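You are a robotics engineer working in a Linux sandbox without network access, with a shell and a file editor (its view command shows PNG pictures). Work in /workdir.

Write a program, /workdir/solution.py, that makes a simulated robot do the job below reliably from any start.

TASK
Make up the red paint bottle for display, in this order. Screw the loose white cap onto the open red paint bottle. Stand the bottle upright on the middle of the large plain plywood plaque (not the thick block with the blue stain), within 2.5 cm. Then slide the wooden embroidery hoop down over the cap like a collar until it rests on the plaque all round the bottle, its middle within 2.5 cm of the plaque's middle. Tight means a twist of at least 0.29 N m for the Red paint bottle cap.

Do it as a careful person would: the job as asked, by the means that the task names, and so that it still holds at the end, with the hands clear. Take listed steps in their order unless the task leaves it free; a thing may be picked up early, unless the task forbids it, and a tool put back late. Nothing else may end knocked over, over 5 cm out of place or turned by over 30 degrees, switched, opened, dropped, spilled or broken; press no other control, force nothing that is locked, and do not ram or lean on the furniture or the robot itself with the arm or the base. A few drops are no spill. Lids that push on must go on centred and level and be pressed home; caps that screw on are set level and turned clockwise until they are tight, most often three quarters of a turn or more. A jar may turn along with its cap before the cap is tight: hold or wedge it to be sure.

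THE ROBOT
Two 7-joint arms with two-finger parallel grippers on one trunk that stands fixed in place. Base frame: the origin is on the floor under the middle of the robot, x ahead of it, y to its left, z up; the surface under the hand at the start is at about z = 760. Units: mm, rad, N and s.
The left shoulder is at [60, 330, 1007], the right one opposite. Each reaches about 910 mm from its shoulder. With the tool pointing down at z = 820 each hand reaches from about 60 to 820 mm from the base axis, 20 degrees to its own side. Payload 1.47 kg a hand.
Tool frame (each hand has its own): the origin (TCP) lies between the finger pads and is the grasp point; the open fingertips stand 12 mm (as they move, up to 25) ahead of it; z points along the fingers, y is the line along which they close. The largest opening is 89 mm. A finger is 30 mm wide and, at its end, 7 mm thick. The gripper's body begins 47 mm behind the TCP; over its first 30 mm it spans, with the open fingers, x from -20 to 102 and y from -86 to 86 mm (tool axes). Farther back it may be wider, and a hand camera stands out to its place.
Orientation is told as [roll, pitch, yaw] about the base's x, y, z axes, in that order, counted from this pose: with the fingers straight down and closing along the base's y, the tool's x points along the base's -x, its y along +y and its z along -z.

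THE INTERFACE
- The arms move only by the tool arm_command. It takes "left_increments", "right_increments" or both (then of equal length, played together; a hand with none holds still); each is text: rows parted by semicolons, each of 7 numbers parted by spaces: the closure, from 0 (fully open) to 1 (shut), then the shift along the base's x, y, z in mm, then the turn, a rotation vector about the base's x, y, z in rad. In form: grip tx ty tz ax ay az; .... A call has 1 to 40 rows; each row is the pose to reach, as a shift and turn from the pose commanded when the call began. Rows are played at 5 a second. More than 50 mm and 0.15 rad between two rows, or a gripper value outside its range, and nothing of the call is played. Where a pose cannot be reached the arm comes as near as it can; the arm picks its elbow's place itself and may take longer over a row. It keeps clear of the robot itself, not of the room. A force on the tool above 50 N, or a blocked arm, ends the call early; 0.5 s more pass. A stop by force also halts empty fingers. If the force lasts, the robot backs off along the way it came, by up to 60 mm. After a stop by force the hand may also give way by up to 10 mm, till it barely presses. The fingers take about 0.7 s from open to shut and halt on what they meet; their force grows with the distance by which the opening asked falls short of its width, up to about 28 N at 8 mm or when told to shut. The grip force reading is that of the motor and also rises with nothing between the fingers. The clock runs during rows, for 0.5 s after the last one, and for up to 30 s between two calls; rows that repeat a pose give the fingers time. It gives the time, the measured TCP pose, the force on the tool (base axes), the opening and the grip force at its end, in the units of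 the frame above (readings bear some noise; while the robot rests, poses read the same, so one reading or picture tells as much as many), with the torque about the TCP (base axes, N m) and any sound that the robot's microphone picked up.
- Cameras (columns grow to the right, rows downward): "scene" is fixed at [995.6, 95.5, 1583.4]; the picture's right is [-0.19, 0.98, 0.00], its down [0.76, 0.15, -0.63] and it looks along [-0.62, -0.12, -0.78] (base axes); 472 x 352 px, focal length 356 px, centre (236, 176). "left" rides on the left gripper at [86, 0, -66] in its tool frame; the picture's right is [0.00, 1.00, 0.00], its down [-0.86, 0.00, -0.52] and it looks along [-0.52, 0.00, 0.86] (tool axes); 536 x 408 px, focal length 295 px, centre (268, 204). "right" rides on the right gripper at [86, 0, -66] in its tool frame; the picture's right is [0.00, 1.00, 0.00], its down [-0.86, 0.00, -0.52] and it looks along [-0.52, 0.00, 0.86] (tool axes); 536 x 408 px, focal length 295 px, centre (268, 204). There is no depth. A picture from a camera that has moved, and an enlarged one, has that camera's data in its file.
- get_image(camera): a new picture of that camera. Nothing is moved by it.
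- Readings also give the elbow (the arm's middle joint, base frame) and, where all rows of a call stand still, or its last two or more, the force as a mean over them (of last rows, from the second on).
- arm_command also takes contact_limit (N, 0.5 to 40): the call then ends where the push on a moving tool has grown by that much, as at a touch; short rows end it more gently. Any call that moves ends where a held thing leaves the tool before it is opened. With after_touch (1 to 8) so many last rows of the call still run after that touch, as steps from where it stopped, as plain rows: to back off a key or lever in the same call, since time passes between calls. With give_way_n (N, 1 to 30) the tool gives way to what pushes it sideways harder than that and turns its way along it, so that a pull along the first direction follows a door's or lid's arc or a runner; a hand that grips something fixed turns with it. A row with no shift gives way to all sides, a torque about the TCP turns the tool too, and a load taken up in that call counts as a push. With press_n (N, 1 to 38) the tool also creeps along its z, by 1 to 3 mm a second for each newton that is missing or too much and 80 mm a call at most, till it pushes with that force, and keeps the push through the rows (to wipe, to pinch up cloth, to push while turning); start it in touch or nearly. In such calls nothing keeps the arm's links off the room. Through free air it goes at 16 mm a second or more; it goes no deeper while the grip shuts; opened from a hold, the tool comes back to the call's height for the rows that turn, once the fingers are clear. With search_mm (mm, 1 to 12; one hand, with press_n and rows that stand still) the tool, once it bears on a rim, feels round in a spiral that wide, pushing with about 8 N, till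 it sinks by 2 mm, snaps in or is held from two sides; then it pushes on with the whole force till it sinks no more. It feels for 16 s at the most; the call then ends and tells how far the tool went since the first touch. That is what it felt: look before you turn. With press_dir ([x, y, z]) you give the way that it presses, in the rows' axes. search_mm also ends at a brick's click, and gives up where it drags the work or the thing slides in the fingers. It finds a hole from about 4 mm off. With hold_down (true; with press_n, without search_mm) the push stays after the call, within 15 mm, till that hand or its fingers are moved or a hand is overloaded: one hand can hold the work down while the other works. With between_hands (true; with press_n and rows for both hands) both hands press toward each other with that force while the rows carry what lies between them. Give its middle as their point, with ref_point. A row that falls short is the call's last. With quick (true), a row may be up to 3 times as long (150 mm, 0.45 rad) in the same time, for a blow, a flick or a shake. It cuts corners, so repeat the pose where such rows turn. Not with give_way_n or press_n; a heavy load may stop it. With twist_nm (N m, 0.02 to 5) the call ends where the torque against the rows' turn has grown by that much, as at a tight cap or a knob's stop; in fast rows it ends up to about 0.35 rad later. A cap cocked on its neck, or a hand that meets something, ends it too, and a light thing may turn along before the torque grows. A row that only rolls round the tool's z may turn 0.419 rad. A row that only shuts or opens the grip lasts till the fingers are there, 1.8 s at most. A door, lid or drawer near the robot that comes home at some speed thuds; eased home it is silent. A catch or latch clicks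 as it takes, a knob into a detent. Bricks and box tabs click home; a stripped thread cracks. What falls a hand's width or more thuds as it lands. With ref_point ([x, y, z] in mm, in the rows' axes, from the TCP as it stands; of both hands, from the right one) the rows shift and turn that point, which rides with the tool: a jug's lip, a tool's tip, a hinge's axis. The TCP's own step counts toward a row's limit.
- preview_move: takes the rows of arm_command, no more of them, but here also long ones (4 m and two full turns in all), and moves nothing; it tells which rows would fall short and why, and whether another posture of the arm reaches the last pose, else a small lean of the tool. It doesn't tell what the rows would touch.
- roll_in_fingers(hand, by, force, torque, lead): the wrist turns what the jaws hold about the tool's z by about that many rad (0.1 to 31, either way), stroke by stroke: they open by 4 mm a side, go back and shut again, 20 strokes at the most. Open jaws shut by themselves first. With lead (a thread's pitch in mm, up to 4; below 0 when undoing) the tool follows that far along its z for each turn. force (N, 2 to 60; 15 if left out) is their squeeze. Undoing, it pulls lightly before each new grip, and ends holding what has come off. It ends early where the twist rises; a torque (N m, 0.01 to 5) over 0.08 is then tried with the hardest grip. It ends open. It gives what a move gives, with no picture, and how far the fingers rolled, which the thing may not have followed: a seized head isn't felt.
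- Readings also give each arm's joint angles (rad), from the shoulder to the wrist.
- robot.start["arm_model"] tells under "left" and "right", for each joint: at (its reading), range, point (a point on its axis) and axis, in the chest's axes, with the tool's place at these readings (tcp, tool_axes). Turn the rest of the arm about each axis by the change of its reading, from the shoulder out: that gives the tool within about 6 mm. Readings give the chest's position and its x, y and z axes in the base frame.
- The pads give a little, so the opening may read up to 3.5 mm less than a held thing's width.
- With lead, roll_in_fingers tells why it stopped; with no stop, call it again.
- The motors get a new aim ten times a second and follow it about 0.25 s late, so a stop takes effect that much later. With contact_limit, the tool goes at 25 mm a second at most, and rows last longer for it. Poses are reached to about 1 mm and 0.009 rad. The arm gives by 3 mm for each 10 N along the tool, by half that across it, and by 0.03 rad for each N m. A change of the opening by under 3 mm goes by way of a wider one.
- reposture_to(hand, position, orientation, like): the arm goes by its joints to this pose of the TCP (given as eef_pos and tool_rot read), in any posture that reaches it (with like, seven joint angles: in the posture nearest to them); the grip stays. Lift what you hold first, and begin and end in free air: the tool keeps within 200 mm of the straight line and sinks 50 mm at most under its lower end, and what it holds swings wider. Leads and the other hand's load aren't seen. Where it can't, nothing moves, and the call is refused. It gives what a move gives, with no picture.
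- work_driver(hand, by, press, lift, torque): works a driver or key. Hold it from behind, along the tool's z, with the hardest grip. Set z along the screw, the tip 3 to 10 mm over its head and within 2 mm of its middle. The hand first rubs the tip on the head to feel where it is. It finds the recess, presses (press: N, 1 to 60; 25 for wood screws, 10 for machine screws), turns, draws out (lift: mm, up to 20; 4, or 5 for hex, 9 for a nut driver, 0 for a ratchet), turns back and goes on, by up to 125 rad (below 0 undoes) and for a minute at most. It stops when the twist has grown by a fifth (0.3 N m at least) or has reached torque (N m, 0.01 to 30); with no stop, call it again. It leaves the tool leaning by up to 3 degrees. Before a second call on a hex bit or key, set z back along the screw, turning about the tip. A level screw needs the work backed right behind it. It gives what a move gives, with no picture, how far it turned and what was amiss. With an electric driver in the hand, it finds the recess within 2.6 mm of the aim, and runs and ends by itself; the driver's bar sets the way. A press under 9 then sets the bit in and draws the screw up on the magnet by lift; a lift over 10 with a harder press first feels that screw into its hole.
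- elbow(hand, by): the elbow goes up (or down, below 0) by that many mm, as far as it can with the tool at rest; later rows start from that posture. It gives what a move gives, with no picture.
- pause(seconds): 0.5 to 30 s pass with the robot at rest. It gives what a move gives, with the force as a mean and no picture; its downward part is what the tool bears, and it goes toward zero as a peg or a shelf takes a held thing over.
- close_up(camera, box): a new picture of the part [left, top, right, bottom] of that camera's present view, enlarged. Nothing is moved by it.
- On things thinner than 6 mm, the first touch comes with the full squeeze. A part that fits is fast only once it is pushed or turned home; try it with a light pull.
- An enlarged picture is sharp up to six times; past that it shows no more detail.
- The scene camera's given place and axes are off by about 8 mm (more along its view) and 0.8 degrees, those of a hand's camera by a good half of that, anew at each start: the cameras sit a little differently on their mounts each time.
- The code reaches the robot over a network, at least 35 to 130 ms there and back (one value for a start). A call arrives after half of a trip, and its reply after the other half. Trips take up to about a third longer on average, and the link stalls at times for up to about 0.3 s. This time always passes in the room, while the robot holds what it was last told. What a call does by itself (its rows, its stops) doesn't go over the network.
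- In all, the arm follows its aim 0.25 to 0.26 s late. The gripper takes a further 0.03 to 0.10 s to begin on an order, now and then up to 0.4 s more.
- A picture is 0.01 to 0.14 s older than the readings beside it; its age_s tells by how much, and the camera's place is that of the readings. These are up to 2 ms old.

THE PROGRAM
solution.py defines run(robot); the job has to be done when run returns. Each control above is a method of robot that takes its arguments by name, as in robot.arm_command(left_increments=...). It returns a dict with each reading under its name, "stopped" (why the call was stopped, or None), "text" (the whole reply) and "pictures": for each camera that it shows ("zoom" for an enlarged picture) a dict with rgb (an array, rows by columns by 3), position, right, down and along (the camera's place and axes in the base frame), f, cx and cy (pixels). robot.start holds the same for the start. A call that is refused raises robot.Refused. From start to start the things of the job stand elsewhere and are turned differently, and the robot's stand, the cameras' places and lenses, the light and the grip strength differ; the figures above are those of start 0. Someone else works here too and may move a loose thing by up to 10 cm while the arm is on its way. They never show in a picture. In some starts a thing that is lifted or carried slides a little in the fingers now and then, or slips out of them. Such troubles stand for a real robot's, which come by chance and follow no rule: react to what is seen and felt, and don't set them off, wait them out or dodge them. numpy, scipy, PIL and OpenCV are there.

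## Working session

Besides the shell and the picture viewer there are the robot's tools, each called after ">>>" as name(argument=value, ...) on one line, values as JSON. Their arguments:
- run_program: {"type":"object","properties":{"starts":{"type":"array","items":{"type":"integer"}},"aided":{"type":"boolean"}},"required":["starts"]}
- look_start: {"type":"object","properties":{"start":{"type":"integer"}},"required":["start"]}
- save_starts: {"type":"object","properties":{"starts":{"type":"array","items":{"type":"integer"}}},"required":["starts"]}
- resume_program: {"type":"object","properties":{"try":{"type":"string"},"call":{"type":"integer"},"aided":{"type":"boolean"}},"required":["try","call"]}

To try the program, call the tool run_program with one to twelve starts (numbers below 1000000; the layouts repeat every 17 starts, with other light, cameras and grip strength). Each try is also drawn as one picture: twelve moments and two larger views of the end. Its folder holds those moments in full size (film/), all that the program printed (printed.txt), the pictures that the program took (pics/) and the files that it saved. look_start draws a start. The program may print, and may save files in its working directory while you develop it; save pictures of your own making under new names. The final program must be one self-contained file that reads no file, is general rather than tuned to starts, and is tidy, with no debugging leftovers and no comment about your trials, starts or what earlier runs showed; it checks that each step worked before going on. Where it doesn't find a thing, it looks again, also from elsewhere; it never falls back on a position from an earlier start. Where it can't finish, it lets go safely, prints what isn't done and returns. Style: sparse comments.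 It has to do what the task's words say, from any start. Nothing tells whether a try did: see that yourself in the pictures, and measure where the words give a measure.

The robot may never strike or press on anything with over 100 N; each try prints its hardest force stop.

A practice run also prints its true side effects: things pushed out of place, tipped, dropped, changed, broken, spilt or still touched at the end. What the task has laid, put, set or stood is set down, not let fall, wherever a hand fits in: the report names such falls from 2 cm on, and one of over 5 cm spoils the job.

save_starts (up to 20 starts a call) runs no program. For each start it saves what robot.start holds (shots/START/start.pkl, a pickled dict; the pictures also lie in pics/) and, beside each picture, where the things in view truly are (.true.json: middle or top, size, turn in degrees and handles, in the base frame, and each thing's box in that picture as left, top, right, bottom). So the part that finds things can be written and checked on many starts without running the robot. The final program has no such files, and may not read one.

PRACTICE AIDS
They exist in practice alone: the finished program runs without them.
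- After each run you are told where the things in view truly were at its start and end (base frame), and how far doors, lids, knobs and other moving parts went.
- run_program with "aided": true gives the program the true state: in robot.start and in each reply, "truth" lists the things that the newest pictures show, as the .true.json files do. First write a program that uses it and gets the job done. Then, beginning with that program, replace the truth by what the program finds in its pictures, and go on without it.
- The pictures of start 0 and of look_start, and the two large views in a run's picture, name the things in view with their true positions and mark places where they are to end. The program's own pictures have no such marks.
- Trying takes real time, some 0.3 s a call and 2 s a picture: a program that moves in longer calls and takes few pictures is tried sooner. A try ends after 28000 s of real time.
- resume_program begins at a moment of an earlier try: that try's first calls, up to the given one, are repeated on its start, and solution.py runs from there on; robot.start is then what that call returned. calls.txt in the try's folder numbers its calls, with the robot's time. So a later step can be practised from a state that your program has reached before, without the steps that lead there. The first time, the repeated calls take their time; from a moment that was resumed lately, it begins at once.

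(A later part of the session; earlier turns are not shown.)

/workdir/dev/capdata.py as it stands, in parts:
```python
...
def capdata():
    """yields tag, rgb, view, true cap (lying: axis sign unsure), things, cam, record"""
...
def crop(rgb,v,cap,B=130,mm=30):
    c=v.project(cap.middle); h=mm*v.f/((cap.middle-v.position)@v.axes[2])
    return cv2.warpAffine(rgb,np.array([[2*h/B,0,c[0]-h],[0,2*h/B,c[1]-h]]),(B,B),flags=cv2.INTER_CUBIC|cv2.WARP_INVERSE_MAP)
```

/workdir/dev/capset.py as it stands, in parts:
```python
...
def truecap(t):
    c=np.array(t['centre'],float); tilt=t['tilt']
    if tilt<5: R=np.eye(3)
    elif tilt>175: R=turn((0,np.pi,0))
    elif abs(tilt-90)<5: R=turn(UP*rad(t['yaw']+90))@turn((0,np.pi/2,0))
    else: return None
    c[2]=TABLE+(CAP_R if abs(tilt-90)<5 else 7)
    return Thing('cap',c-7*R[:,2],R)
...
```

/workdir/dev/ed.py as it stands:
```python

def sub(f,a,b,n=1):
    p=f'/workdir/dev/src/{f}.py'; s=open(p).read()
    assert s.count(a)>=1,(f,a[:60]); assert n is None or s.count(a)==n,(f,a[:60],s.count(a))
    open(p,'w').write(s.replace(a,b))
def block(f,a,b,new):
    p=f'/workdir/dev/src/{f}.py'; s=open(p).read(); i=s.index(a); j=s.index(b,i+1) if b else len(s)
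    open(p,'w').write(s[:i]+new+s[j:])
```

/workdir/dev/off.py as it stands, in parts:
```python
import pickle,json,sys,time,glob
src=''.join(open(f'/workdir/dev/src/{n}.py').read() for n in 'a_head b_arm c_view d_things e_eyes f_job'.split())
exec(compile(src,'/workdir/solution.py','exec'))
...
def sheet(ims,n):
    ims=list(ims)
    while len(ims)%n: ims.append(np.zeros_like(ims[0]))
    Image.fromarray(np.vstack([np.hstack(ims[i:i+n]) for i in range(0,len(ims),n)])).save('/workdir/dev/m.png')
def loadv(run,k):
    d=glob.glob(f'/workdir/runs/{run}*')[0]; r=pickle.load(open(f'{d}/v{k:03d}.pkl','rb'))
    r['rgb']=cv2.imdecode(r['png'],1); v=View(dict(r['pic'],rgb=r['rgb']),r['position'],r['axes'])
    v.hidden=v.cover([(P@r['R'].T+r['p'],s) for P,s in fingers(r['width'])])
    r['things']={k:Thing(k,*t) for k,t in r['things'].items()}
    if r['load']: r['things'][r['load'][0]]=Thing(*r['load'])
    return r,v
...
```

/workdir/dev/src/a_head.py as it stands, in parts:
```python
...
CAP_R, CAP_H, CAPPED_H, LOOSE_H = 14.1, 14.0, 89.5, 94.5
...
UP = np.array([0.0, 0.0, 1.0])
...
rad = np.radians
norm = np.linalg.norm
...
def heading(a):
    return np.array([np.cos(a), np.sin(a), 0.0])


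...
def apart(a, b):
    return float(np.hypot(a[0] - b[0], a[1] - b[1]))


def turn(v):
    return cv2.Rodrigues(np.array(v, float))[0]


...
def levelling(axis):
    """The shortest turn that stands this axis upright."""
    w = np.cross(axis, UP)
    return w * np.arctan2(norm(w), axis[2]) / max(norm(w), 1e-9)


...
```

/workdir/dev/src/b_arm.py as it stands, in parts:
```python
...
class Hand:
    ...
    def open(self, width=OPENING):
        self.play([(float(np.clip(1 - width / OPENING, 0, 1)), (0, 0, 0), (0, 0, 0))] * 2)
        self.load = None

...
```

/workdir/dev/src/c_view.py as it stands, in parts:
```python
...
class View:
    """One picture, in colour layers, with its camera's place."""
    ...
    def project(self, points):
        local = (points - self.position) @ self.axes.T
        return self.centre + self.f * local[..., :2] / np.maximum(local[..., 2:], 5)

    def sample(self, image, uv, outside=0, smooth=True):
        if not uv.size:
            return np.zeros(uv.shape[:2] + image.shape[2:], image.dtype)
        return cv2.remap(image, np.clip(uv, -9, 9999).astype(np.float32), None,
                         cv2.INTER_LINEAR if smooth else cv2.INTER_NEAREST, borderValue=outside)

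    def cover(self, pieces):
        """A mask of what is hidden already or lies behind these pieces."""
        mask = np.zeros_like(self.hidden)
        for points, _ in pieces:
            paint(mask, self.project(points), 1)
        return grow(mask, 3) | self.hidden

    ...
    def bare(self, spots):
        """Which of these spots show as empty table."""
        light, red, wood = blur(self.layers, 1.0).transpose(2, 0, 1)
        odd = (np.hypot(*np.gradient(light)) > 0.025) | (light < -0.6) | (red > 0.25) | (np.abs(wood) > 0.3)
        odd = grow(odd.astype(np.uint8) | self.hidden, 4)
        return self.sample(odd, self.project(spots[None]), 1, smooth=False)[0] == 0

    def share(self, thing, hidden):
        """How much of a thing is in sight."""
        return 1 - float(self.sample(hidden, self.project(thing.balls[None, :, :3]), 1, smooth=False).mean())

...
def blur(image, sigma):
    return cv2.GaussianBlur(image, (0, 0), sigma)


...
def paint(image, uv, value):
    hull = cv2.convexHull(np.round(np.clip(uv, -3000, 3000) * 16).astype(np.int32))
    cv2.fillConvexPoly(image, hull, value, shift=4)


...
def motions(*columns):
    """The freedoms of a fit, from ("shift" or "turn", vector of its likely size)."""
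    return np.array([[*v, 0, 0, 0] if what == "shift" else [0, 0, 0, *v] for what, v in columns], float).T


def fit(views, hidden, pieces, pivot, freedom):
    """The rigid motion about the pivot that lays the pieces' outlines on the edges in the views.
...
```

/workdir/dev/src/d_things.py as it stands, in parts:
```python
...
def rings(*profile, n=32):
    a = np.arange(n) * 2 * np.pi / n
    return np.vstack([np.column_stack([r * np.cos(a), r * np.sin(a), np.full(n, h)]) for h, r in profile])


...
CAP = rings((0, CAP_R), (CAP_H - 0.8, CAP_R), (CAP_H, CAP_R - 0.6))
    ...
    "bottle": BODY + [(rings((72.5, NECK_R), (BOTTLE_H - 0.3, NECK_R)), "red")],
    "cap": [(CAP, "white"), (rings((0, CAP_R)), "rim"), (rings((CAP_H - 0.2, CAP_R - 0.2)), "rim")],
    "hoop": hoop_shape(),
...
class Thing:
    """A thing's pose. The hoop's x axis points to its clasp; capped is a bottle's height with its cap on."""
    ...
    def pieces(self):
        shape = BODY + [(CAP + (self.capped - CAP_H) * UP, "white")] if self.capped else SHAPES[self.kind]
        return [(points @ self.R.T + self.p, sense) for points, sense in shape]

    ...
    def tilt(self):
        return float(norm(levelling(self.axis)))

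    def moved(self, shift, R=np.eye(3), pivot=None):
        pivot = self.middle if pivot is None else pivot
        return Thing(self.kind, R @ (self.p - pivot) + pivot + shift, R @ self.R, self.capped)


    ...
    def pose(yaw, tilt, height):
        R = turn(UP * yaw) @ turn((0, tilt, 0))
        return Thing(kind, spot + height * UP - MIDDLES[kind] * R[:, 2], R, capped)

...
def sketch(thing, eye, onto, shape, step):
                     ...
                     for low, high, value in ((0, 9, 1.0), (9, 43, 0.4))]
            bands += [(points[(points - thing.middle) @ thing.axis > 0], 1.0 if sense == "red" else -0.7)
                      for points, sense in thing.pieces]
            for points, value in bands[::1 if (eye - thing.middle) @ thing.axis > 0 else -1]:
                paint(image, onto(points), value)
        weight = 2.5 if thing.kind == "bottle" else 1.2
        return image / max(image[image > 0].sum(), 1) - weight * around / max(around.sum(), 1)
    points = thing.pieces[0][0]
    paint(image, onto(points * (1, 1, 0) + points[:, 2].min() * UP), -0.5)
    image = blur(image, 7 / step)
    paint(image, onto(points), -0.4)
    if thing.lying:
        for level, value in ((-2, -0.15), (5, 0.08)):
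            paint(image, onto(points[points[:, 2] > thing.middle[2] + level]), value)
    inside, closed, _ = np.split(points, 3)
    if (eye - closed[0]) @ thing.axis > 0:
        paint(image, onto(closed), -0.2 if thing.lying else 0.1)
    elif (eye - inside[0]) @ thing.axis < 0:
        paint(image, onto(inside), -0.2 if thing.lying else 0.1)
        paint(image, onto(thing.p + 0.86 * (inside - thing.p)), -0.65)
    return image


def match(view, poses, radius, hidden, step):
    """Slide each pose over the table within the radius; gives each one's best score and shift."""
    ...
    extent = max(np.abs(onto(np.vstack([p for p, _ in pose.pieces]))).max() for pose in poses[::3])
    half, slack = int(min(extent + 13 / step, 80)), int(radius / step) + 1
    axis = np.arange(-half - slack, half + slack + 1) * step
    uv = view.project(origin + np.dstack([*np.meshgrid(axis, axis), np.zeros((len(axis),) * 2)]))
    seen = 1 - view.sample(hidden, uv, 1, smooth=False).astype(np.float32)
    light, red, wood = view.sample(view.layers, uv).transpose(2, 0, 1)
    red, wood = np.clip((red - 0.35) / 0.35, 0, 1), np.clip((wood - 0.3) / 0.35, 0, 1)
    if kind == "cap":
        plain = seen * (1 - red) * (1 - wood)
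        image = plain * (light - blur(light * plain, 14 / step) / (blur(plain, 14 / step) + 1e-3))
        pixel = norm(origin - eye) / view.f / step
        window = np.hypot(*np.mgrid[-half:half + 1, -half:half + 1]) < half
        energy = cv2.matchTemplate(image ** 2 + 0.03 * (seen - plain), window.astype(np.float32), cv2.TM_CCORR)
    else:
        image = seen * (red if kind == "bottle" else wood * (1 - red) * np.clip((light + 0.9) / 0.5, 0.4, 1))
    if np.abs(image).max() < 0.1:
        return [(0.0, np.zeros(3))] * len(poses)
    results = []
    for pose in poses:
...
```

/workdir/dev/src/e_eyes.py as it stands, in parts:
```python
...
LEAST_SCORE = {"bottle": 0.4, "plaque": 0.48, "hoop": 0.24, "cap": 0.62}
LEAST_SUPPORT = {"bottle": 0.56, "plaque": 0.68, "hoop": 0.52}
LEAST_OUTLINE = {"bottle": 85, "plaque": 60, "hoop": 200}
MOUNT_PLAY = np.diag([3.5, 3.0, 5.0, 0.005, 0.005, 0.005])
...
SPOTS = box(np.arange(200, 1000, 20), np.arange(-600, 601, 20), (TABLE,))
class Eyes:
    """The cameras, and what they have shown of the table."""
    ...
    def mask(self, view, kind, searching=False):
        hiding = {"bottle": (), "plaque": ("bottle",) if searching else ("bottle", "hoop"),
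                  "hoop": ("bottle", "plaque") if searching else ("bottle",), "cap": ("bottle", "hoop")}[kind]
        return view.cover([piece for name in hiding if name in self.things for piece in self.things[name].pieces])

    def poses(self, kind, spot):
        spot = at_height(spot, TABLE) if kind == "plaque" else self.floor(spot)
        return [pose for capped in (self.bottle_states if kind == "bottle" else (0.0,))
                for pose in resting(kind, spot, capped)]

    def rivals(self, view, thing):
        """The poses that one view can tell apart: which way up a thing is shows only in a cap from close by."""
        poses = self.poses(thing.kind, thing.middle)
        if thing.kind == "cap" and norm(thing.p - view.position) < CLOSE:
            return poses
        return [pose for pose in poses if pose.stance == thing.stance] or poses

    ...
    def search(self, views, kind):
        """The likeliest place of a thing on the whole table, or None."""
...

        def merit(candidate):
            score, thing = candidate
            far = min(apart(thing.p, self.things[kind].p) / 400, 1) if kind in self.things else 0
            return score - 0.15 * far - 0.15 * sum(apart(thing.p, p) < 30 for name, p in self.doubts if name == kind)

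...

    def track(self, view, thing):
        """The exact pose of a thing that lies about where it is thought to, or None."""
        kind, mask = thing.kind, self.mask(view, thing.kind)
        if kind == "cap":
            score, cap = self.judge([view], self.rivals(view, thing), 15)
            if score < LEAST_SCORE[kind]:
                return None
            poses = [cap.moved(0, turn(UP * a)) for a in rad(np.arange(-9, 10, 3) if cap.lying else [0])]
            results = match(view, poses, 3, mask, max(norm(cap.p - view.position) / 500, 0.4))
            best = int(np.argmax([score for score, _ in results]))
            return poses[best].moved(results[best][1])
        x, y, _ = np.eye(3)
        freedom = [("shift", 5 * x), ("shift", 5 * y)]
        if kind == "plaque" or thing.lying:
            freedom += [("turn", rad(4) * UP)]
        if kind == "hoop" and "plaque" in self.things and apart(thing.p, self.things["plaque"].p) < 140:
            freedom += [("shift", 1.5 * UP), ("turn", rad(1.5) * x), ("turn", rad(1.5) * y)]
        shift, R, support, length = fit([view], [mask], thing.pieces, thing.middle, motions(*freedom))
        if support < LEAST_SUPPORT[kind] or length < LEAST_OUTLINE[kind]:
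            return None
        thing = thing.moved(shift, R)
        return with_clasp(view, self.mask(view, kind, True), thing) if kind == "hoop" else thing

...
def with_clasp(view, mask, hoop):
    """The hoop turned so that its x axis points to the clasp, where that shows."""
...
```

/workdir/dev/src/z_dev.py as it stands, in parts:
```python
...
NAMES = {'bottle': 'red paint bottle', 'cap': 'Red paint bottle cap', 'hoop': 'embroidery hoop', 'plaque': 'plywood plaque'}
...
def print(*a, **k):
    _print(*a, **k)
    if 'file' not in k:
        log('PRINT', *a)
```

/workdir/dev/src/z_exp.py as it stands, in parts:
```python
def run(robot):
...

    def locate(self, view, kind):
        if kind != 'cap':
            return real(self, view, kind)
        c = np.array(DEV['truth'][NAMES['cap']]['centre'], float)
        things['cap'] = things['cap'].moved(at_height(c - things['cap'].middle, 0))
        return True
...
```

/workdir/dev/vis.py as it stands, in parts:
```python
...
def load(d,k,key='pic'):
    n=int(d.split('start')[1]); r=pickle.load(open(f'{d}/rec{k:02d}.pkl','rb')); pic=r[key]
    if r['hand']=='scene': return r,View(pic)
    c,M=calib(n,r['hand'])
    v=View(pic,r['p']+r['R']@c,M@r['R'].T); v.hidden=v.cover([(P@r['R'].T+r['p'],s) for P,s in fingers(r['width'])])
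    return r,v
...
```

View /workdir/dev/m.png

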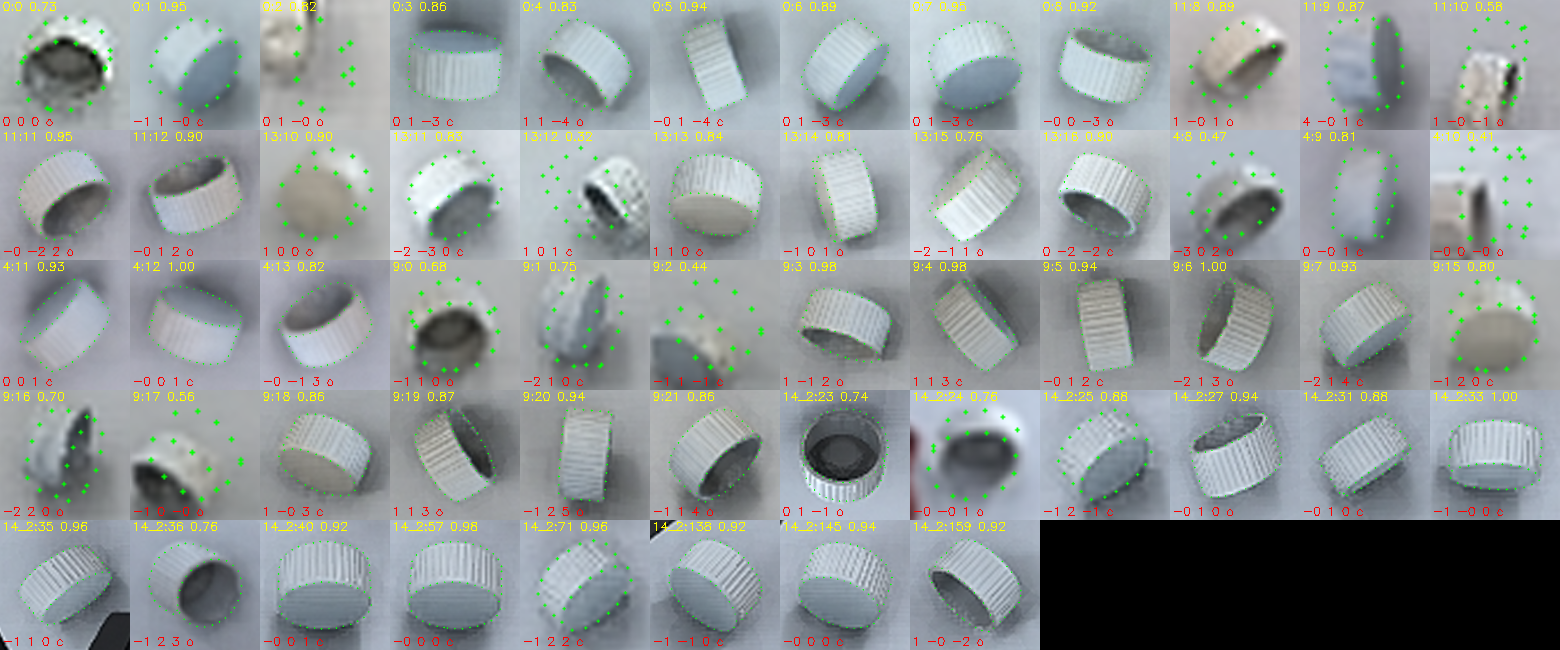

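```bash
cd /workdir; cat > dev/t.py <<'E'
exec(open('/workdir/dev/capdata.py').read())
from scipy.optimize import minimize
lab={t[0]:t for t in pickle.load(open('dev/caplabels.pkl','rb'))}
x,y,_=np.eye(3); S=[]
for tag,rgb,v,cap,things,cam,r in capdata():
    cap=Thing('cap',*lab[tag][3:]); D=lab[tag][2]
    if cap.lying and tag.startswith('13:'): cap=cap.moved(0,turn(UP*np.pi))
    if cap.upright and len([s for s in S if s['st']==0])>45: continue
    step=max(D/400,.7); hid=v.cover(things['bottle'].pieces)
    if v.share(cap,hid)<.95: continue
    cap=cap.moved(match(v,[cap],25 if cam=='scene' else 6,hid,step)[0][1]) if D>340 else cap.moved(*fit([v],[hid],cap.pieces,cap.middle,motions(('shift',2*x),('shift',2*y),('turn',rad(5 if cap.lying else .01)*UP)))[:2])
    origin,eye=cap.middle,v.position
    onto=lambda P:(eye+(P-eye)*(origin[2]-eye[2])/np.minimum(P[:,2:]-eye[2],-15)-origin)[:,:2]/step
    half=int(np.abs(onto(cap.pieces[0][0])).max()+13/step); big=half+int(25/step)
    ax=np.arange(-big,big+1)*step; uv=v.project(origin+np.dstack([*np.meshgrid(ax,ax),np.zeros((len(ax),)*2)]))
    seen=1-v.sample(hid,uv,1,smooth=False).astype(np.float32); light,red,wood=v.sample(v.layers,uv).transpose(2,0,1)
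    plain=seen*(1-np.clip((red-.35)/.35,0,1))*(1-np.clip((wood-.3)/.35,0,1))
    light=np.maximum(light,np.median(light[plain>.5])-.7)
    im=(plain*(light-blur(light*plain,14/step)/(blur(plain,14/step)+1e-3)))[big-half:big+half+1,big-half:big+half+1]
    P=cap.pieces[0][0]; N=2*half+1
    def m(Q):
        a=np.zeros((N,N),np.float32); paint(a,onto(Q)+half,1.); return a
    body=m(P); foot=m(P*(1,1,0)+P[:,2].min()*UP); inside,closed,_=np.split(P,3)
    C=m(closed)*((eye-closed[0])@cap.axis>0); O=m(inside)*((eye-inside[0])@cap.axis<0); I=m(cap.p+.86*(inside-cap.p))*((eye-inside[0])@cap.axis<0); O=O-I
    E=np.maximum(C,np.maximum(O,I))
    B=[blur(foot,7/step)*(1-body),blur(foot,3/step)*(1-body)]
    if cap.lying:
        a=m(P[P[:,2]>origin[2]-2]); b=m(P[P[:,2]>origin[2]+5]); B+=[(body-a)*(1-E),(a-b)*(1-E),b*(1-E)]
    else: B+=[body*(1-E),0*body,0*body]
    B+=[C,O,I]; win=np.hypot(*np.mgrid[-half:half+1,-half:half+1])<half
    px=D/v.f/step; B=np.array([(blur(b,max(.6,.7*px))-blur(b,14/step))[win] for b in B]).T
    S.append(dict(tag=tag,st=1 if cap.lying else 0 if cap.upright else 2,B=B,y=im[win],D=D))
for st,w0 in ((0,[-.5,0,-.4,0,0,.1,0,0]),(1,[-.5,0,-.4,-.15,.08,-.2,-.2,-.65]),(2,[-.5,0,-.4,0,0,0,.1,-.65])):
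    T=[s for s in S if s['st']==st]
    cor=lambda w:np.array([(s['B']@w)@s['y']/norm(s['B']@w)/norm(s['y']) for s in T])
    w=np.linalg.lstsq(np.vstack([s['B']/len(s['y'])**.5 for s in T]),np.concatenate([s['y']/len(s['y'])**.5 for s in T]),rcond=None)[0]
    print(st,len(T),'old',np.percentile(cor(np.array(w0)),[0,10,50]),'new',np.percentile(cor(w),[0,10,50]),w)
    for s in T: s['B']=s['B']*[1,0,1,1,1,1,1,1]
    w=np.linalg.lstsq(np.vstack([s['B']/len(s['y'])**.5 for s in T]),np.concatenate([s['y']/len(s['y'])**.5 for s in T]),rcond=None)[0]
    print('   one shadow',np.percentile(cor(w),[0,10,50]),w)
E
python dev/t.py
```

```text
Traceback (most recent call last):
  File "/workdir/dev/t.py", line 9, in <module>
    step=max(D/400,.7); hid=v.cover(things['bottle'].pieces)
                                    ~~~~~~^^^^^^^^^^
KeyError: 'bottle'
```

```bash
cd /workdir; sed -i "s/hid=v.cover(things\['bottle'\].pieces)/hid=v.cover(things['bottle'].pieces if 'bottle' in things else [])/" dev/t.py; python dev/t.py
```

```text
0 46 old [0.71 0.86 0.89] new [0.69 0.87 0.91] [-0.98  0.26 -0.41  0.    0.    0.08  0.    0.  ]
   one shadow [0.68 0.87 0.91] [-0.79 -0.   -0.39  0.    0.    0.09  0.    0.  ]
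1 56 old [0.46 0.61 0.76] new [0.5  0.68 0.77] [-1.17  0.23 -0.44 -0.15  0.05 -0.25 -0.25 -0.58]
   one shadow [0.51 0.67 0.78] [-0.92 -0.   -0.4  -0.14  0.06 -0.23 -0.24 -0.57]
2 52 old [0.64 0.68 0.81] new [0.68 0.72 0.84] [-0.85  0.01 -0.39  0.    0.    0.   -0.06 -0.51]
   one shadow [0.68 0.72 0.84] [-0.84 -0.   -0.39  0.    0.    0.   -0.06 -0.51]
```

```bash
cd /workdir; python - <<'E'
import sys; sys.path.insert(0,'dev')
from ed import *
sub('d_things','points[:, 2].min() * UP), -0.5)','points[:, 2].min() * UP), -0.85)')
sub('d_things','''paint(image, onto(closed), -0.2 if thing.lying else 0.1)''','''paint(image, onto(closed), -0.23 if thing.lying else 0.1)''')
sub('d_things','''        paint(image, onto(inside), -0.2 if thing.lying else 0.1)
        paint(image, onto(thing.p + 0.86 * (inside - thing.p)), -0.65)''','''        paint(image, onto(inside), -0.23 if thing.lying else -0.05)
        paint(image, onto(thing.p + 0.86 * (inside - thing.p)), -0.55)''')
sub('d_things','''        plain = seen * (1 - red) * (1 - wood)
''','''        plain = seen * (1 - red) * (1 - wood)
        light = np.maximum(light, np.percentile(light, 70) - 0.8)
''')
block('e_eyes','''        kind, mask = thing.kind, self.mask(view, thing.kind)
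        if kind == "cap":''','''        if kind == "plaque" or thing.lying:''','''        kind, mask, (x, y, _) = thing.kind, self.mask(view, thing.kind), np.eye(3)
        if kind == "cap":
            score, thing = self.judge([view], self.rivals(view, thing), 15)
            if score < 0.35:
                return None
        freedom = [("shift", (1.5 if kind == "cap" else 5) * axis) for axis in (x, y)]
''')
sub('e_eyes','LEAST_SUPPORT = {"bottle": 0.56, "plaque": 0.68, "hoop": 0.52}','LEAST_SUPPORT = {"bottle": 0.56, "plaque": 0.68, "hoop": 0.52, "cap": 0.0}')
sub('e_eyes','LEAST_OUTLINE = {"bottle": 85, "plaque": 60, "hoop": 200}','LEAST_OUTLINE = {"bottle": 85, "plaque": 60, "hoop": 200, "cap": 55}')
E
cat > dev/captest.py <<'E'
exec(open('/workdir/dev/capdata.py').read())
lab={t[0]:t for t in pickle.load(open('dev/caplabels.pkl','rb'))}
rng=np.random.default_rng(1); last={}
_fit=fit
def fit(*a):
    r=_fit(*a); last['sup']=r[2]; return r
_j=Eyes.judge
def judge(s,*a):
    r=_j(s,*a); last['score']=r[0]; return r
Eyes.judge=judge
P=[];N=[]
extra=[('014_start11',k) for k in (6,12,18)]
def data():
    yield from capdata()
    for run,k in extra:
        r,v=loadv(run,k); cap=truecap(r['truth'][NAMES['cap']]); lab[f'x_{k}']=(0,0,230,cap.p,cap.R); yield f'x_{k}',r['rgb'],v,cap,r['things'],'close',r
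for tag,rgb,v,cap,things,cam,r in data():
    if cam=='scene': continue
    cap=Thing('cap',*lab[tag][3:]); D=lab[tag][2]
    if cap.lying and tag.startswith('13:'): cap=cap.moved(0,turn(UP*np.pi))
    e=Eyes(None,()); e.things.update(things); last.clear()
    if v.share(cap,e.mask(v,'cap'))<.8: continue
    t=e.track(v,cap.moved(np.r_[rng.normal(0,5,2),0]))
    ang=np.degrees(np.arccos(np.clip(t.axis@cap.axis,-1,1))) if t else -1
    P.append((D,cap.tilt,last['score'],last.get('sup',0),apart(t.middle,cap.middle) if t else -1,ang))
    if not t or ang>12 or last['sup']<.66 or P[-1][4]>2+D/100: print(tag,np.array(P[-1]))
    for k in range(2):
        last.clear(); f=cap.moved(rng.uniform(55,130)*heading(rng.uniform(0,7))); t=e.track(v,f)
        N.append((D,last['score'],last.get('sup',0) if t else 0))
        if t and last['sup']>.55: print('  NEG',tag,f.middle,np.array(N[-1]))
P=np.array(P);N=np.array(N)
for name,m in (('close',P[:,0]<340),('far',P[:,0]>=340)):
    for T in (0,1.57,3.14):
        q=P[m&(abs(P[:,1]-T)<.3)]; print(name,T,len(q),'score',np.percentile(q[:,2],[0,10,50]),'sup',np.percentile(q[:,3],[0,10,50]),'err',np.percentile(q[:,4],[50,90,100]))
print('neg',len(N),np.percentile(N[:,1],[50,90,99,100]),np.percentile(N[:,2],[90,99,100]))
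E
time python dev/captest.py
```

```text
0:0 [750.12   1.57   0.79   0.85   2.37  14.9 ]
0:5 [263.02   1.57   0.69   0.97   0.75 176.28]
0:7 [283.17   1.57   0.69   0.62  11.56  90.  ]
0:13 [224.37   0.     0.82   0.63   0.48   0.  ]
0:19 [287.14   0.     0.78   0.64   0.54   0.  ]
  NEG 11:1 [500.79 -79.01 767.  ] [562.86   0.59   0.57]
11:3 [257.72   0.     0.79   0.58   1.73   0.  ]
11:6 [232.17   0.     0.78   0.65   1.75   0.  ]
11:9 [556.8    1.57   0.71   0.86   3.99 178.29]
9:0 [734.66   1.57   0.79   0.79   6.18  15.05]
9:1 [603.05   1.57   0.69   1.     7.41  13.3 ]
9:11 [292.61   0.     0.84   0.57   3.2    0.  ]
9:15 [733.37   1.57   0.63   0.89   6.33 179.75]
9:16 [603.1    1.57   0.75   0.95   6.48  13.15]
9:20 [263.51   1.57   0.73   0.94   1.47 175.01]
  NEG 10_3:2 [326.1  -70.66 767.  ] [347.8    0.57   0.72]
  NEG 11_11:2 [454.55 -49.9  767.  ] [367.3    0.58   0.7 ]
12_12:1 [668.58   0.     0.82   1.     9.22   0.  ]
12_12:7 [805.25   0.     0.82   1.    11.2    0.  ]
14_2:20 [241.38   0.     0.75   0.64   2.49   0.  ]
14_2:21 [243.62   0.     0.83   0.62   2.76   0.  ]
14_2:24 [790.41   1.57   0.65   0.88   3.67  20.98]
14_2:25 [494.76   1.57   0.61   0.73   1.38 170.99]
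14_2:33 [281.15   1.57   0.63   0.62  16.5   90.  ]
14_2:40 [227.38   1.57   0.62   0.79  11.58  90.  ]
14_2:57 [231.53   1.57   0.61   0.77  11.54  90.  ]
14_2:138 [231.31   1.57   0.57   0.63  13.93  90.  ]
14_2:145 [232.16   1.57   0.56   0.68  11.74  90.  ]
  NEG 14_5:16 [ 495.05 -220.11  767.  ] [244.77   0.48   0.76]
  NEG x_12 [388.69 -36.33 767.  ] [230.     0.41   0.65]
close 0 98 score [0.62 0.78 0.82] sup [0.57 0.7  0.91] err [1.25 2.54 3.58]
close 1.57 34 score [0.41 0.57 0.7 ] sup [0.62 0.7  0.9 ] err [ 1.28 11.57 16.5 ]Traceback (most recent call last):
  File "/workdir/dev/captest.py", line 34, in <module>
    q=P[m&(abs(P[:,1]-T)<.3)]; print(name,T,len(q),'score',np.percentile(q[:,2],[0,10,50]),'sup',np.percentile(q[:,3],[0,10,50]),'err',np.percentile(q[:,4],[50,90,100]))
                                                           ~~~~~~~~~~~~~^^^^^^^^^^^^^^^^^^
    return _quantile_unchecked(
        a, q, axis, out, overwrite_input, method, keepdims, weights)
    return _ureduce(a,
                    func=_quantile_ureduce_func,
    ...<5 lines>...
                    overwrite_input=overwrite_input,
                    method=method)
    r = func(a, **kwargs)
    result = _quantile(arr,
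                       quantiles=q,
    ...<2 lines>...
                       out=out,
                       weights=wgt)
    slices_having_nans = np.isnan(arr[-1, ...])
                                  ~~~^^^^^^^^^
IndexError: index -1 is out of bounds for axis 0 with size 0

real	0m50.684s
user	0m50.662s
sys	0m0.204s
```

```bash
cd /workdir; python - <<'E'
import sys; sys.path.insert(0,'dev')
from ed import *
sub('d_things','return float(norm(levelling(self.axis)))','return float(np.arccos(np.clip(self.axis[2], -1, 1)))')
sub('d_things','''"cap": [(CAP, "white"), (rings((0, CAP_R)), "rim"), (rings((CAP_H - 0.2, CAP_R - 0.2)), "rim")],''',
'''"cap": [(CAP, "white"), (rings((CAP_H - 0.2, CAP_R - 0.2)), "rim"), (rings((0, CAP_R)), "rim"),
            (rings((-0.1, CAP_R - 1.5)), "dark")],''')
block('e_eyes','    def track(self, view, thing):','    def locate(self','''    def trace(self, view, thing):
        """The pose near this one whose outline lies best on the view's edges, after the share that does."""
        kind, (x, y, _) = thing.kind, np.eye(3)
        freedom = [("shift", (1.5 if kind == "cap" else 5) * axis) for axis in (x, y)]
        if kind == "plaque" or thing.lying:
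            freedom += [("turn", rad(4) * UP)]
        if kind == "hoop" and "plaque" in self.things and apart(thing.p, self.things["plaque"].p) < 140:
            freedom += [("shift", 1.5 * UP), ("turn", rad(1.5) * x), ("turn", rad(1.5) * y)]
        shift, R, support, length = fit([view], [self.mask(view, kind)], thing.pieces, thing.middle, motions(*freedom))
        return support * (length > LEAST_OUTLINE[kind]), thing.moved(shift, R)

    def track(self, view, thing):
        """The exact pose of a thing that lies about where it is thought to, or None."""
        kind, guesses = thing.kind, [(1.0, thing)]
        if kind == "cap":
            rivals = self.rivals(view, thing)
            guesses = [self.judge([view], [pose for pose in rivals if pose.stance == stance], 15)
                       for stance in {pose.stance for pose in rivals}]
        traced = [(score, *self.trace(view, guess)) for score, guess in guesses if score > 0.35]
        _, support, thing = max(traced, key=lambda each: each[0] + each[1], default=(0, 0, None))
        if support < LEAST_SUPPORT[kind]:
            return None
        return with_clasp(view, self.mask(view, kind, True), thing) if kind == "hoop" else thing

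''')
E
cat > dev/captest.py <<'E'
exec(open('/workdir/dev/capdata.py').read())
lab={t[0]:t for t in pickle.load(open('dev/caplabels.pkl','rb'))}
rng=np.random.default_rng(1); last=[]; sc=[]
_t=Eyes.trace
def trace(s,v,t):
    r=_t(s,v,t); last.append((int(round(t.tilt/1.57)),[a for a,b in sc if b is t][0],r[0],r[1])); return r
Eyes.trace=trace
_j=Eyes.judge
def judge(s,*a):
    r=_j(s,*a); sc.append(r); return r
Eyes.judge=judge
P=[];N=[]
extra=[('014_start11',k) for k in (6,12,18)]
def data():
    yield from capdata()
    for run,k in extra:
        r,v=loadv(run,k); cap=truecap(r['truth'][NAMES['cap']]); lab[f'x_{k}']=(0,0,230,cap.p,cap.R); yield f'x_{k}',r['rgb'],v,cap,r['things'],'close',r
for tag,rgb,v,cap,things,cam,r in data():
    if cam=='scene' or 'bottle' not in things: continue
    cap=Thing('cap',*lab[tag][3:]); D=lab[tag][2]
    if cap.lying and tag.startswith('13:'): cap=cap.moved(0,turn(UP*np.pi))
    e=Eyes(None,()); e.things.update(things); last.clear(); sc.clear()
    if v.share(cap,e.mask(v,'cap'))<.8: continue
    t=e.track(v,cap.moved(np.r_[rng.normal(0,5,2),0]))
    ang=np.degrees(np.arccos(np.clip(t.axis@cap.axis,-1,1))) if t else -1
    L=sorted(last,key=lambda l:-l[1]-l[2]); margin=L[0][1]+L[0][2]-L[1][1]-L[1][2] if len(L)>1 else 1
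    P.append((D,cap.tilt,L[0][1],L[0][2],apart(t.middle,cap.middle) if t else -1,ang,margin))
    if D<340 and (not t or ang>12 or L[0][2]<.7 or P[-1][4]>2+D/100 or margin<.1): print(tag,np.array(P[-1]),[(l[0],round(float(l[1]),2),round(float(l[2]),2)) for l in L])
    for k in range(2):
        last.clear(); f=cap.moved(rng.uniform(55,130)*heading(rng.uniform(0,7))); t=e.track(v,f); L=sorted(last,key=lambda l:-l[1]-l[2])
        if L and L[0][2]>.55: print('  NEG',tag,f.middle,D,L[0][:3])
P=np.array(P)
for name,m in (('close',P[:,0]<340),('far',P[:,0]>=340)):
    for T in (0,1.57,3.14):
        q=P[m&(abs(P[:,1]-T)<.3)]; print(name,T,len(q),'score',np.percentile(q[:,2],[0,10,50]),'sup',np.percentile(q[:,3],[0,10,50]),'err',np.percentile(q[:,4],[50,90,100]))
E
time python dev/captest.py
```

```text
0:5 [263.02   1.57   0.68   0.97   0.76 176.3    0.77] [(1, 0.68, 0.97), (0, 0.44, 0.45), (2, 0.51, 0.23)]
  NEG 11:1 [500.79 -79.01 767.  ] 562.8629507509895 (2, np.float64(0.5904864027815044), 0.6470588235294118)
4:6 [277.33   3.14   0.78   0.58   1.23   0.     0.58] [(2, 0.78, 0.58), (1, 0.46, 0.32)]
9:20 [263.51   1.57   0.71   0.94   1.47 175.01   0.56] [(1, 0.71, 0.94), (2, 0.52, 0.57), (0, 0.46, 0.49)]
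  NEG 09_2:6 [487.37 -67.72 767.  ] 226.66598063933216 (1, np.float64(0.3999725581564993), 0.7142857142857143)
14_2:23 [234.93   1.57   0.74   0.68   2.76  90.     0.  ] [(2, 0.74, 0.68), (1, 0.66, 0.76), (0, 0.42, 0.41)]
14_2:40 [227.38   1.57   0.67   0.67  10.24  90.     0.1 ] [(2, 0.67, 0.67), (1, 0.55, 0.69), (0, 0.44, 0.76)]
14_2:57 [231.53   1.57   0.46   0.95   3.61  90.     0.04] [(0, 0.46, 0.95), (2, 0.67, 0.7), (1, 0.55, 0.64)]
14_2:138 [231.31   1.57   0.45   0.89   4.16  90.     0.12] [(0, 0.45, 0.89), (2, 0.62, 0.61), (1, 0.52, 0.7)]
14_2:145 [232.16   1.57   0.53   0.76   5.19 173.92   0.07] [(1, 0.53, 0.76), (0, 0.46, 0.76), (2, 0.64, 0.56)]
close 0 64 score [0.62 0.79 0.83] sup [0.8  0.87 0.95] err [1.23 2.16 3.59]
close 1.57 34 score [0.41 0.54 0.69] sup [0.67 0.79 0.94] err [ 1.16  3.52 10.24]
close 3.14 34 score [0.74 0.77 0.8 ] sup [0.58 0.78 0.87] err [1.14 2.06 2.35]
far 0 44 score [0.77 0.79 0.81] sup [0.76 0.9  1.  ] err [ 2.8   5.53 11.75]
far 1.57 16 score [0.61 0.63 0.72] sup [0.71 0.75 0.84] err [3.89 7.17 9.4 ]
far 3.14 12 score [0.75 0.79 0.81] sup [0.68 0.95 1.  ] err [2.93 4.7  7.25]
real	1m2.231s
user	1m1.742s
sys	0m0.285s
```

```bash
cd /workdir; python - <<'E'
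import sys; sys.path.insert(0,'dev')
from ed import *
block('e_eyes','''        kind, guesses = thing.kind, [(1.0, thing)]''','''        if support < LEAST_SUPPORT''','''        kind, guesses, groups = thing.kind, [(1.0, thing)], {}
        if kind == "cap":
            for pose in self.rivals(view, thing):
                groups.setdefault(tuple(np.round(pose.axis)), []).append(pose)
            guesses = [self.judge([view], poses, 15) for poses in groups.values()]
        traced = [(score + 0.12 * (guess.axis @ thing.axis > 0.85), *self.trace(view, guess))
                  for score, guess in guesses if score > 0.35]
        _, support, thing = max(traced, key=lambda each: each[0] + each[1], default=(0, 0, None))
''')
E
sed -i 's/^P=\[\];N=\[\]/P=[];N=[]; W=float(sys.argv[1]); SENSES["white"]=(0,-.5,0,W); SENSES["rim"]=(0,0,0,W)/; s/for k in range(2):/for k in range(1):/; s/for l in L\])$/for l in L[:3]])/; s/if cam==.scene. or/if cam!="close" or/; s/,(.far.,P\[:,0\]>=340))/,)/' dev/captest.py
(python dev/captest.py 1.5 > /tmp/a &  python dev/captest.py 0.8 > /tmp/b; wait); cat /tmp/a; echo; cat /tmp/b
```

```text
0:3 [243.61   1.57   0.69   0.84   0.59   2.69   0.09] [(1, 0.69, 0.84), (1, 0.64, 0.8), (0, 0.58, 0.63)]
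0:5 [263.02   1.57   0.68   0.97   0.72   3.28   0.05] [(1, 0.68, 0.97), (1, 0.67, 0.93), (1, 0.62, 0.83)]
0:6 [243.85   1.57   0.69   0.96   0.89   2.76   0.06] [(1, 0.69, 0.96), (1, 0.65, 0.93), (1, 0.62, 0.55)]
0:8 [250.01   1.57   0.68   0.83   0.23   3.03   0.01] [(1, 0.68, 0.83), (1, 0.63, 0.87), (1, 0.52, 0.72)]
4:6 [277.33   3.14   0.78   0.55   1.27   0.     0.53] [(2, 0.78, 0.55), (1, 0.36, 0.44), (1, 0.46, 0.3)]
9:3 [264.58   1.57   0.73   0.98   1.5    2.42   0.04] [(1, 0.73, 0.98), (1, 0.68, 0.98), (1, 0.61, 0.93)]
9:5 [235.92   1.57   0.67   1.     0.48   7.24   0.07] [(1, 0.67, 1.0), (1, 0.72, 0.88), (1, 0.7, 0.85)]
9:6 [259.65   1.57   0.71   0.98   1.84   1.81   0.07] [(1, 0.71, 0.98), (1, 0.62, 1.0), (1, 0.6, 1.0)]
9:18 [271.24   1.57   0.69   0.88   1.07   2.43   0.03] [(1, 0.69, 0.88), (1, 0.66, 0.88), (1, 0.59, 0.73)]
9:19 [262.58   1.57   0.77   1.     0.93   2.72   0.08] [(1, 0.77, 1.0), (1, 0.75, 0.93), (1, 0.52, 0.91)]
9:20 [263.51   1.57   0.71   0.94   1.56   5.33   0.02] [(1, 0.71, 0.94), (1, 0.69, 0.94), (1, 0.6, 0.97)]
  NEG 14_11:18 [396.48  -9.5  767.  ] 224.64945242937847 (2, np.float64(0.5689596792436995), 0.5952380952380952)
14_2:23 [234.93   1.57   0.66   0.8    0.53   2.73   0.02] [(1, 0.66, 0.8), (2, 0.74, 0.7), (1, 0.64, 0.66)]
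14_2:35 [296.11   1.57   0.41   0.98   0.99   1.82   0.09] [(1, 0.41, 0.98), (1, 0.38, 0.91), (1, 0.37, 0.68)]
14_2:138 [231.31   1.57   0.47   0.9    0.63   1.65   0.06] [(1, 0.47, 0.9), (0, 0.45, 0.86), (2, 0.62, 0.58)]
close 0 64 score [0.62 0.79 0.83] sup [0.8  0.86 0.95] err [1.24 2.16 3.59]
close 1.57 34 score [0.41 0.51 0.69] sup [0.77 0.83 0.96] err [0.95 1.95 3.51]
close 3.14 34 score [0.74 0.77 0.8 ] sup [0.55 0.78 0.88] err [1.18 2.03 2.35]

0:5 [263.02   1.57   0.68   0.97   0.73   3.18   0.04] [(1, 0.68, 0.97), (1, 0.67, 0.94), (1, 0.62, 0.73)]
0:7 [283.17   1.57   0.62   0.73   0.51   1.44   0.02] [(1, 0.62, 0.73), (2, 0.7, 0.63), (1, 0.62, 0.67)]
0:8 [250.01   1.57   0.68   0.78   0.37   3.     0.04] [(1, 0.68, 0.78), (1, 0.63, 0.79), (1, 0.52, 0.7)]
4:6 [277.33   3.14   0.78   0.62   1.19   0.     0.7 ] [(2, 0.78, 0.62), (1, 0.39, 0.31), (1, 0.46, 0.24)]
9:3 [264.58   1.57   0.73   0.98   1.55   2.53   0.04] [(1, 0.73, 0.98), (1, 0.68, 0.98), (1, 0.61, 0.91)]
9:5 [235.92   1.57   0.72   1.     0.49   4.95   0.07] [(1, 0.72, 1.0), (1, 0.67, 0.97), (1, 0.7, 0.74)]
9:6 [259.65   1.57   0.71   0.96   1.84   1.78   0.07] [(1, 0.71, 0.96), (1, 0.62, 0.98), (1, 0.6, 1.0)]
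9:18 [271.24   1.57   0.66   0.91   1.12   9.47   0.04] [(1, 0.66, 0.91), (1, 0.69, 0.84), (1, 0.55, 0.74)]
9:19 [262.58   1.57   0.77   0.95   1.02   2.67   0.04] [(1, 0.77, 0.95), (1, 0.75, 0.93), (1, 0.52, 0.87)]
9:20 [263.51   1.57   0.71   0.9    1.33   2.69   0.04] [(1, 0.71, 0.9), (1, 0.69, 0.89), (1, 0.6, 0.97)]
10_1:4 [251.88   0.     0.83   0.62   0.93   0.     0.64] [(0, 0.83, 0.62), (1, 0.56, 0.25), (1, 0.52, 0.28)]
11_16:7 [299.04   0.     0.62   0.67   1.31   0.     0.36] [(0, 0.62, 0.67), (1, 0.61, 0.32), (2, 0.5, 0.34)]
  NEG 14_11:18 [396.48  -9.5  767.  ] 224.64945242937847 (2, np.float64(0.5689596792436995), 0.5952380952380952)
14_2:23 [234.93   1.57   0.74   0.7    0.61   2.63   0.03] [(2, 0.74, 0.7), (1, 0.66, 0.75), (1, 0.64, 0.66)]
14_2:40 [227.38   1.57   0.51   0.89   0.24   2.43   0.06] [(1, 0.51, 0.89), (2, 0.66, 0.68), (1, 0.56, 0.68)]
14_2:138 [231.31   1.57   0.47   0.83   0.45   2.41   0.07] [(1, 0.47, 0.83), (0, 0.45, 0.76), (2, 0.62, 0.46)]
14_2:145 [232.16   1.57   0.55   0.71   0.95   5.53   0.01] [(1, 0.55, 0.71), (1, 0.49, 0.77), (2, 0.64, 0.55)]
close 0 64 score [0.62 0.79 0.83] sup [0.62 0.78 0.93] err [1.24 2.18 3.57]
close 1.57 34 score [0.41 0.54 0.69] sup [0.7  0.74 0.9 ] err [0.98 1.93 2.79]
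close 3.14 34 score [0.74 0.77 0.8 ] sup [0.62 0.78 0.87] err [1.04 2.09 2.32]
```

```bash
cd /workdir; python - <<'E'
import sys; sys.path.insert(0,'dev')
from ed import *
sub('e_eyes','"hoop": 0.52, "cap": 0.0}','"hoop": 0.52, "cap": 0.52}')
block('e_eyes','''        def merit(candidate):''','''    def trace(''','''        best, known = (-np.inf, None), self.things.get(kind)
        for spot in spots:
            score, thing = self.judge(views, self.poses(kind, spot), 35)
            # What lies where the table was seen empty before can only be a thing of the job.
            score *= 1 + 0.4 * self.bare[np.argsort(norm(SPOTS - thing.middle, axis=1))[:4]].mean()
            merit = (score - 0.15 * (min(apart(thing.p, known.p) / 400, 1) if known else 0)
                     - 0.15 * sum(apart(thing.p, p) < 30 for name, p in self.doubts if name == kind))
            if score > LEAST_SCORE[kind] and merit > best[0]:
                best = merit, thing
        return best[1]

''')
E
cat > dev/t.py <<'E'
exec(open('/workdir/dev/capdata.py').read())
_j=Eyes.judge; sc=[]
def judge(s,*a):
    r=_j(s,*a); sc.append(r); return r
Eyes.judge=judge
for d in sorted(glob.glob('/workdir/runs/015*')):
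    R=pickle.load(open(d+'/caps.pkl','rb'))
    for i,r in enumerate(R):
        if r['cam']!='scene': continue
        V=[]
        for q in R[i-2:i+1]:
            v=View(dict(q['pic'],rgb=cv2.imdecode(q['png'],1)),q['position'],q['axes']); v.hidden=np.unpackbits(q['hidden'])[:v.hidden.size].reshape(v.hidden.shape); V.append(v)
        e=Eyes(None,()); e.things.update({k:Thing(k,*t) for k,t in r['things'].items() if k!='cap'}); sc.clear()
        c=np.array(r['truth']['centre']); t0=time.time(); n=e.search(V,'cap')
        print(d[-7:],r['truth']['tilt'],n and (round(apart(n.middle,c)),round(np.degrees(n.tilt))),[(round(float(s),2),round(apart(t.middle,c))) for s,t in sc],round(time.time()-t0,1))
E
python dev/t.py
```

```text
_start0 90 (1, 90) [(0.71, 1), (0.48, 237), (0.44, 432), (0.25, 146), (0.46, 310), (0.53, 412)] 3.8
_start0 180 (0, 180) [(0.83, 0), (0.47, 235), (0.42, 429), (0.52, 410), (0.44, 136), (0.45, 308)] 3.3
_start0 180 (1, 180) [(0.84, 1), (0.48, 250), (0.34, 143), (0.43, 427), (0.53, 426), (0.46, 318)] 3.3
start11 180 (5, 180) [(0.83, 5), (0.43, 263), (0.5, 385), (0.52, 72), (0.34, 726), (0.42, 534)] 3.6
start11 90 (4, 90) [(0.73, 4), (0.43, 258), (0.5, 379), (0.48, 69), (0.41, 533), (0.35, 722)] 3.1
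start11 0 (5, 0) [(0.78, 5), (0.42, 70), (0.34, 728), (0.43, 262), (0.5, 385), (0.42, 527)] 3.1
start13 180 (3, 180) [(0.84, 3), (0.35, 580), (0.38, 268), (0.54, 598), (0.46, 438), (0.32, 685)] 3.1
start13 90 (6, 90) [(0.73, 6), (0.33, 573), (0.38, 261), (0.42, 431), (0.52, 598), (0.32, 672)] 3.0
start13 0 (3, 0) [(0.85, 3), (0.33, 575), (0.38, 267), (0.54, 594), (0.42, 435), (0.44, 687)] 3.1
_start4 180 (1, 180) [(0.78, 1), (0.43, 288), (0.47, 475), (0.36, 556), (0.36, 23), (0.48, 605)] 3.7
_start4 90 (3, 90) [(0.72, 3), (0.43, 281), (0.47, 527), (0.48, 569), (0.34, 557), (0.34, 184)] 3.4
_start4 0 (1, 0) [(0.81, 1), (0.43, 284), (0.47, 518), (0.32, 167), (0.49, 579), (0.38, 561)] 2.9
_start9 90 (6, 90) [(0.74, 6), (0.49, 163), (0.51, 253), (0.3, 534), (0.35, 376), (0.44, 432)] 3.2
_start9 180 (8, 180) [(0.84, 8), (0.51, 257), (0.49, 163), (0.3, 537), (0.35, 373), (0.43, 435)] 3.3
_start9 90 (6, 90) [(0.73, 6), (0.49, 162), (0.51, 256), (0.31, 541), (0.35, 375), (0.43, 432)] 3.2
```

```bash
cd /workdir; cat > dev/t.py <<'E'
exec(open('/workdir/dev/capdata.py').read())
ims=[]
for k in range(46,78):
    r,v=loadv('014_start11',k); t=r['truth'][NAMES['cap']]; c=Thing('cap',np.array(t['centre'])-7*UP)
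    if v.share(c,v.hidden)<.5: continue
    e=Eyes(None,()); e.things.update(r['things'])
    s,n=e.judge([v],e.poses('cap',c.middle),20); tr=e.track(v,n)
    im=crop(r['rgb'],v,c,200,50); cv2.putText(im,f"{k} D{norm(c.p-v.position):.0f} s{s:.2f} t{np.degrees(n.tilt):.0f} {tr and round(np.degrees(tr.tilt))}",(2,12),0,.42,(255,255,0),1); ims.append(im)
print(t); sheet(ims[:16],8)
E
python dev/t.py
```

```text
{'name': 'Red paint bottle cap', 'centre': [446.0, 80.0, 772.0], 'size': [29.0, 28.0, 14.0], 'yaw': -115.0, 'tilt': 154, 'foot_top_z': [757.0, 788.0]}
```

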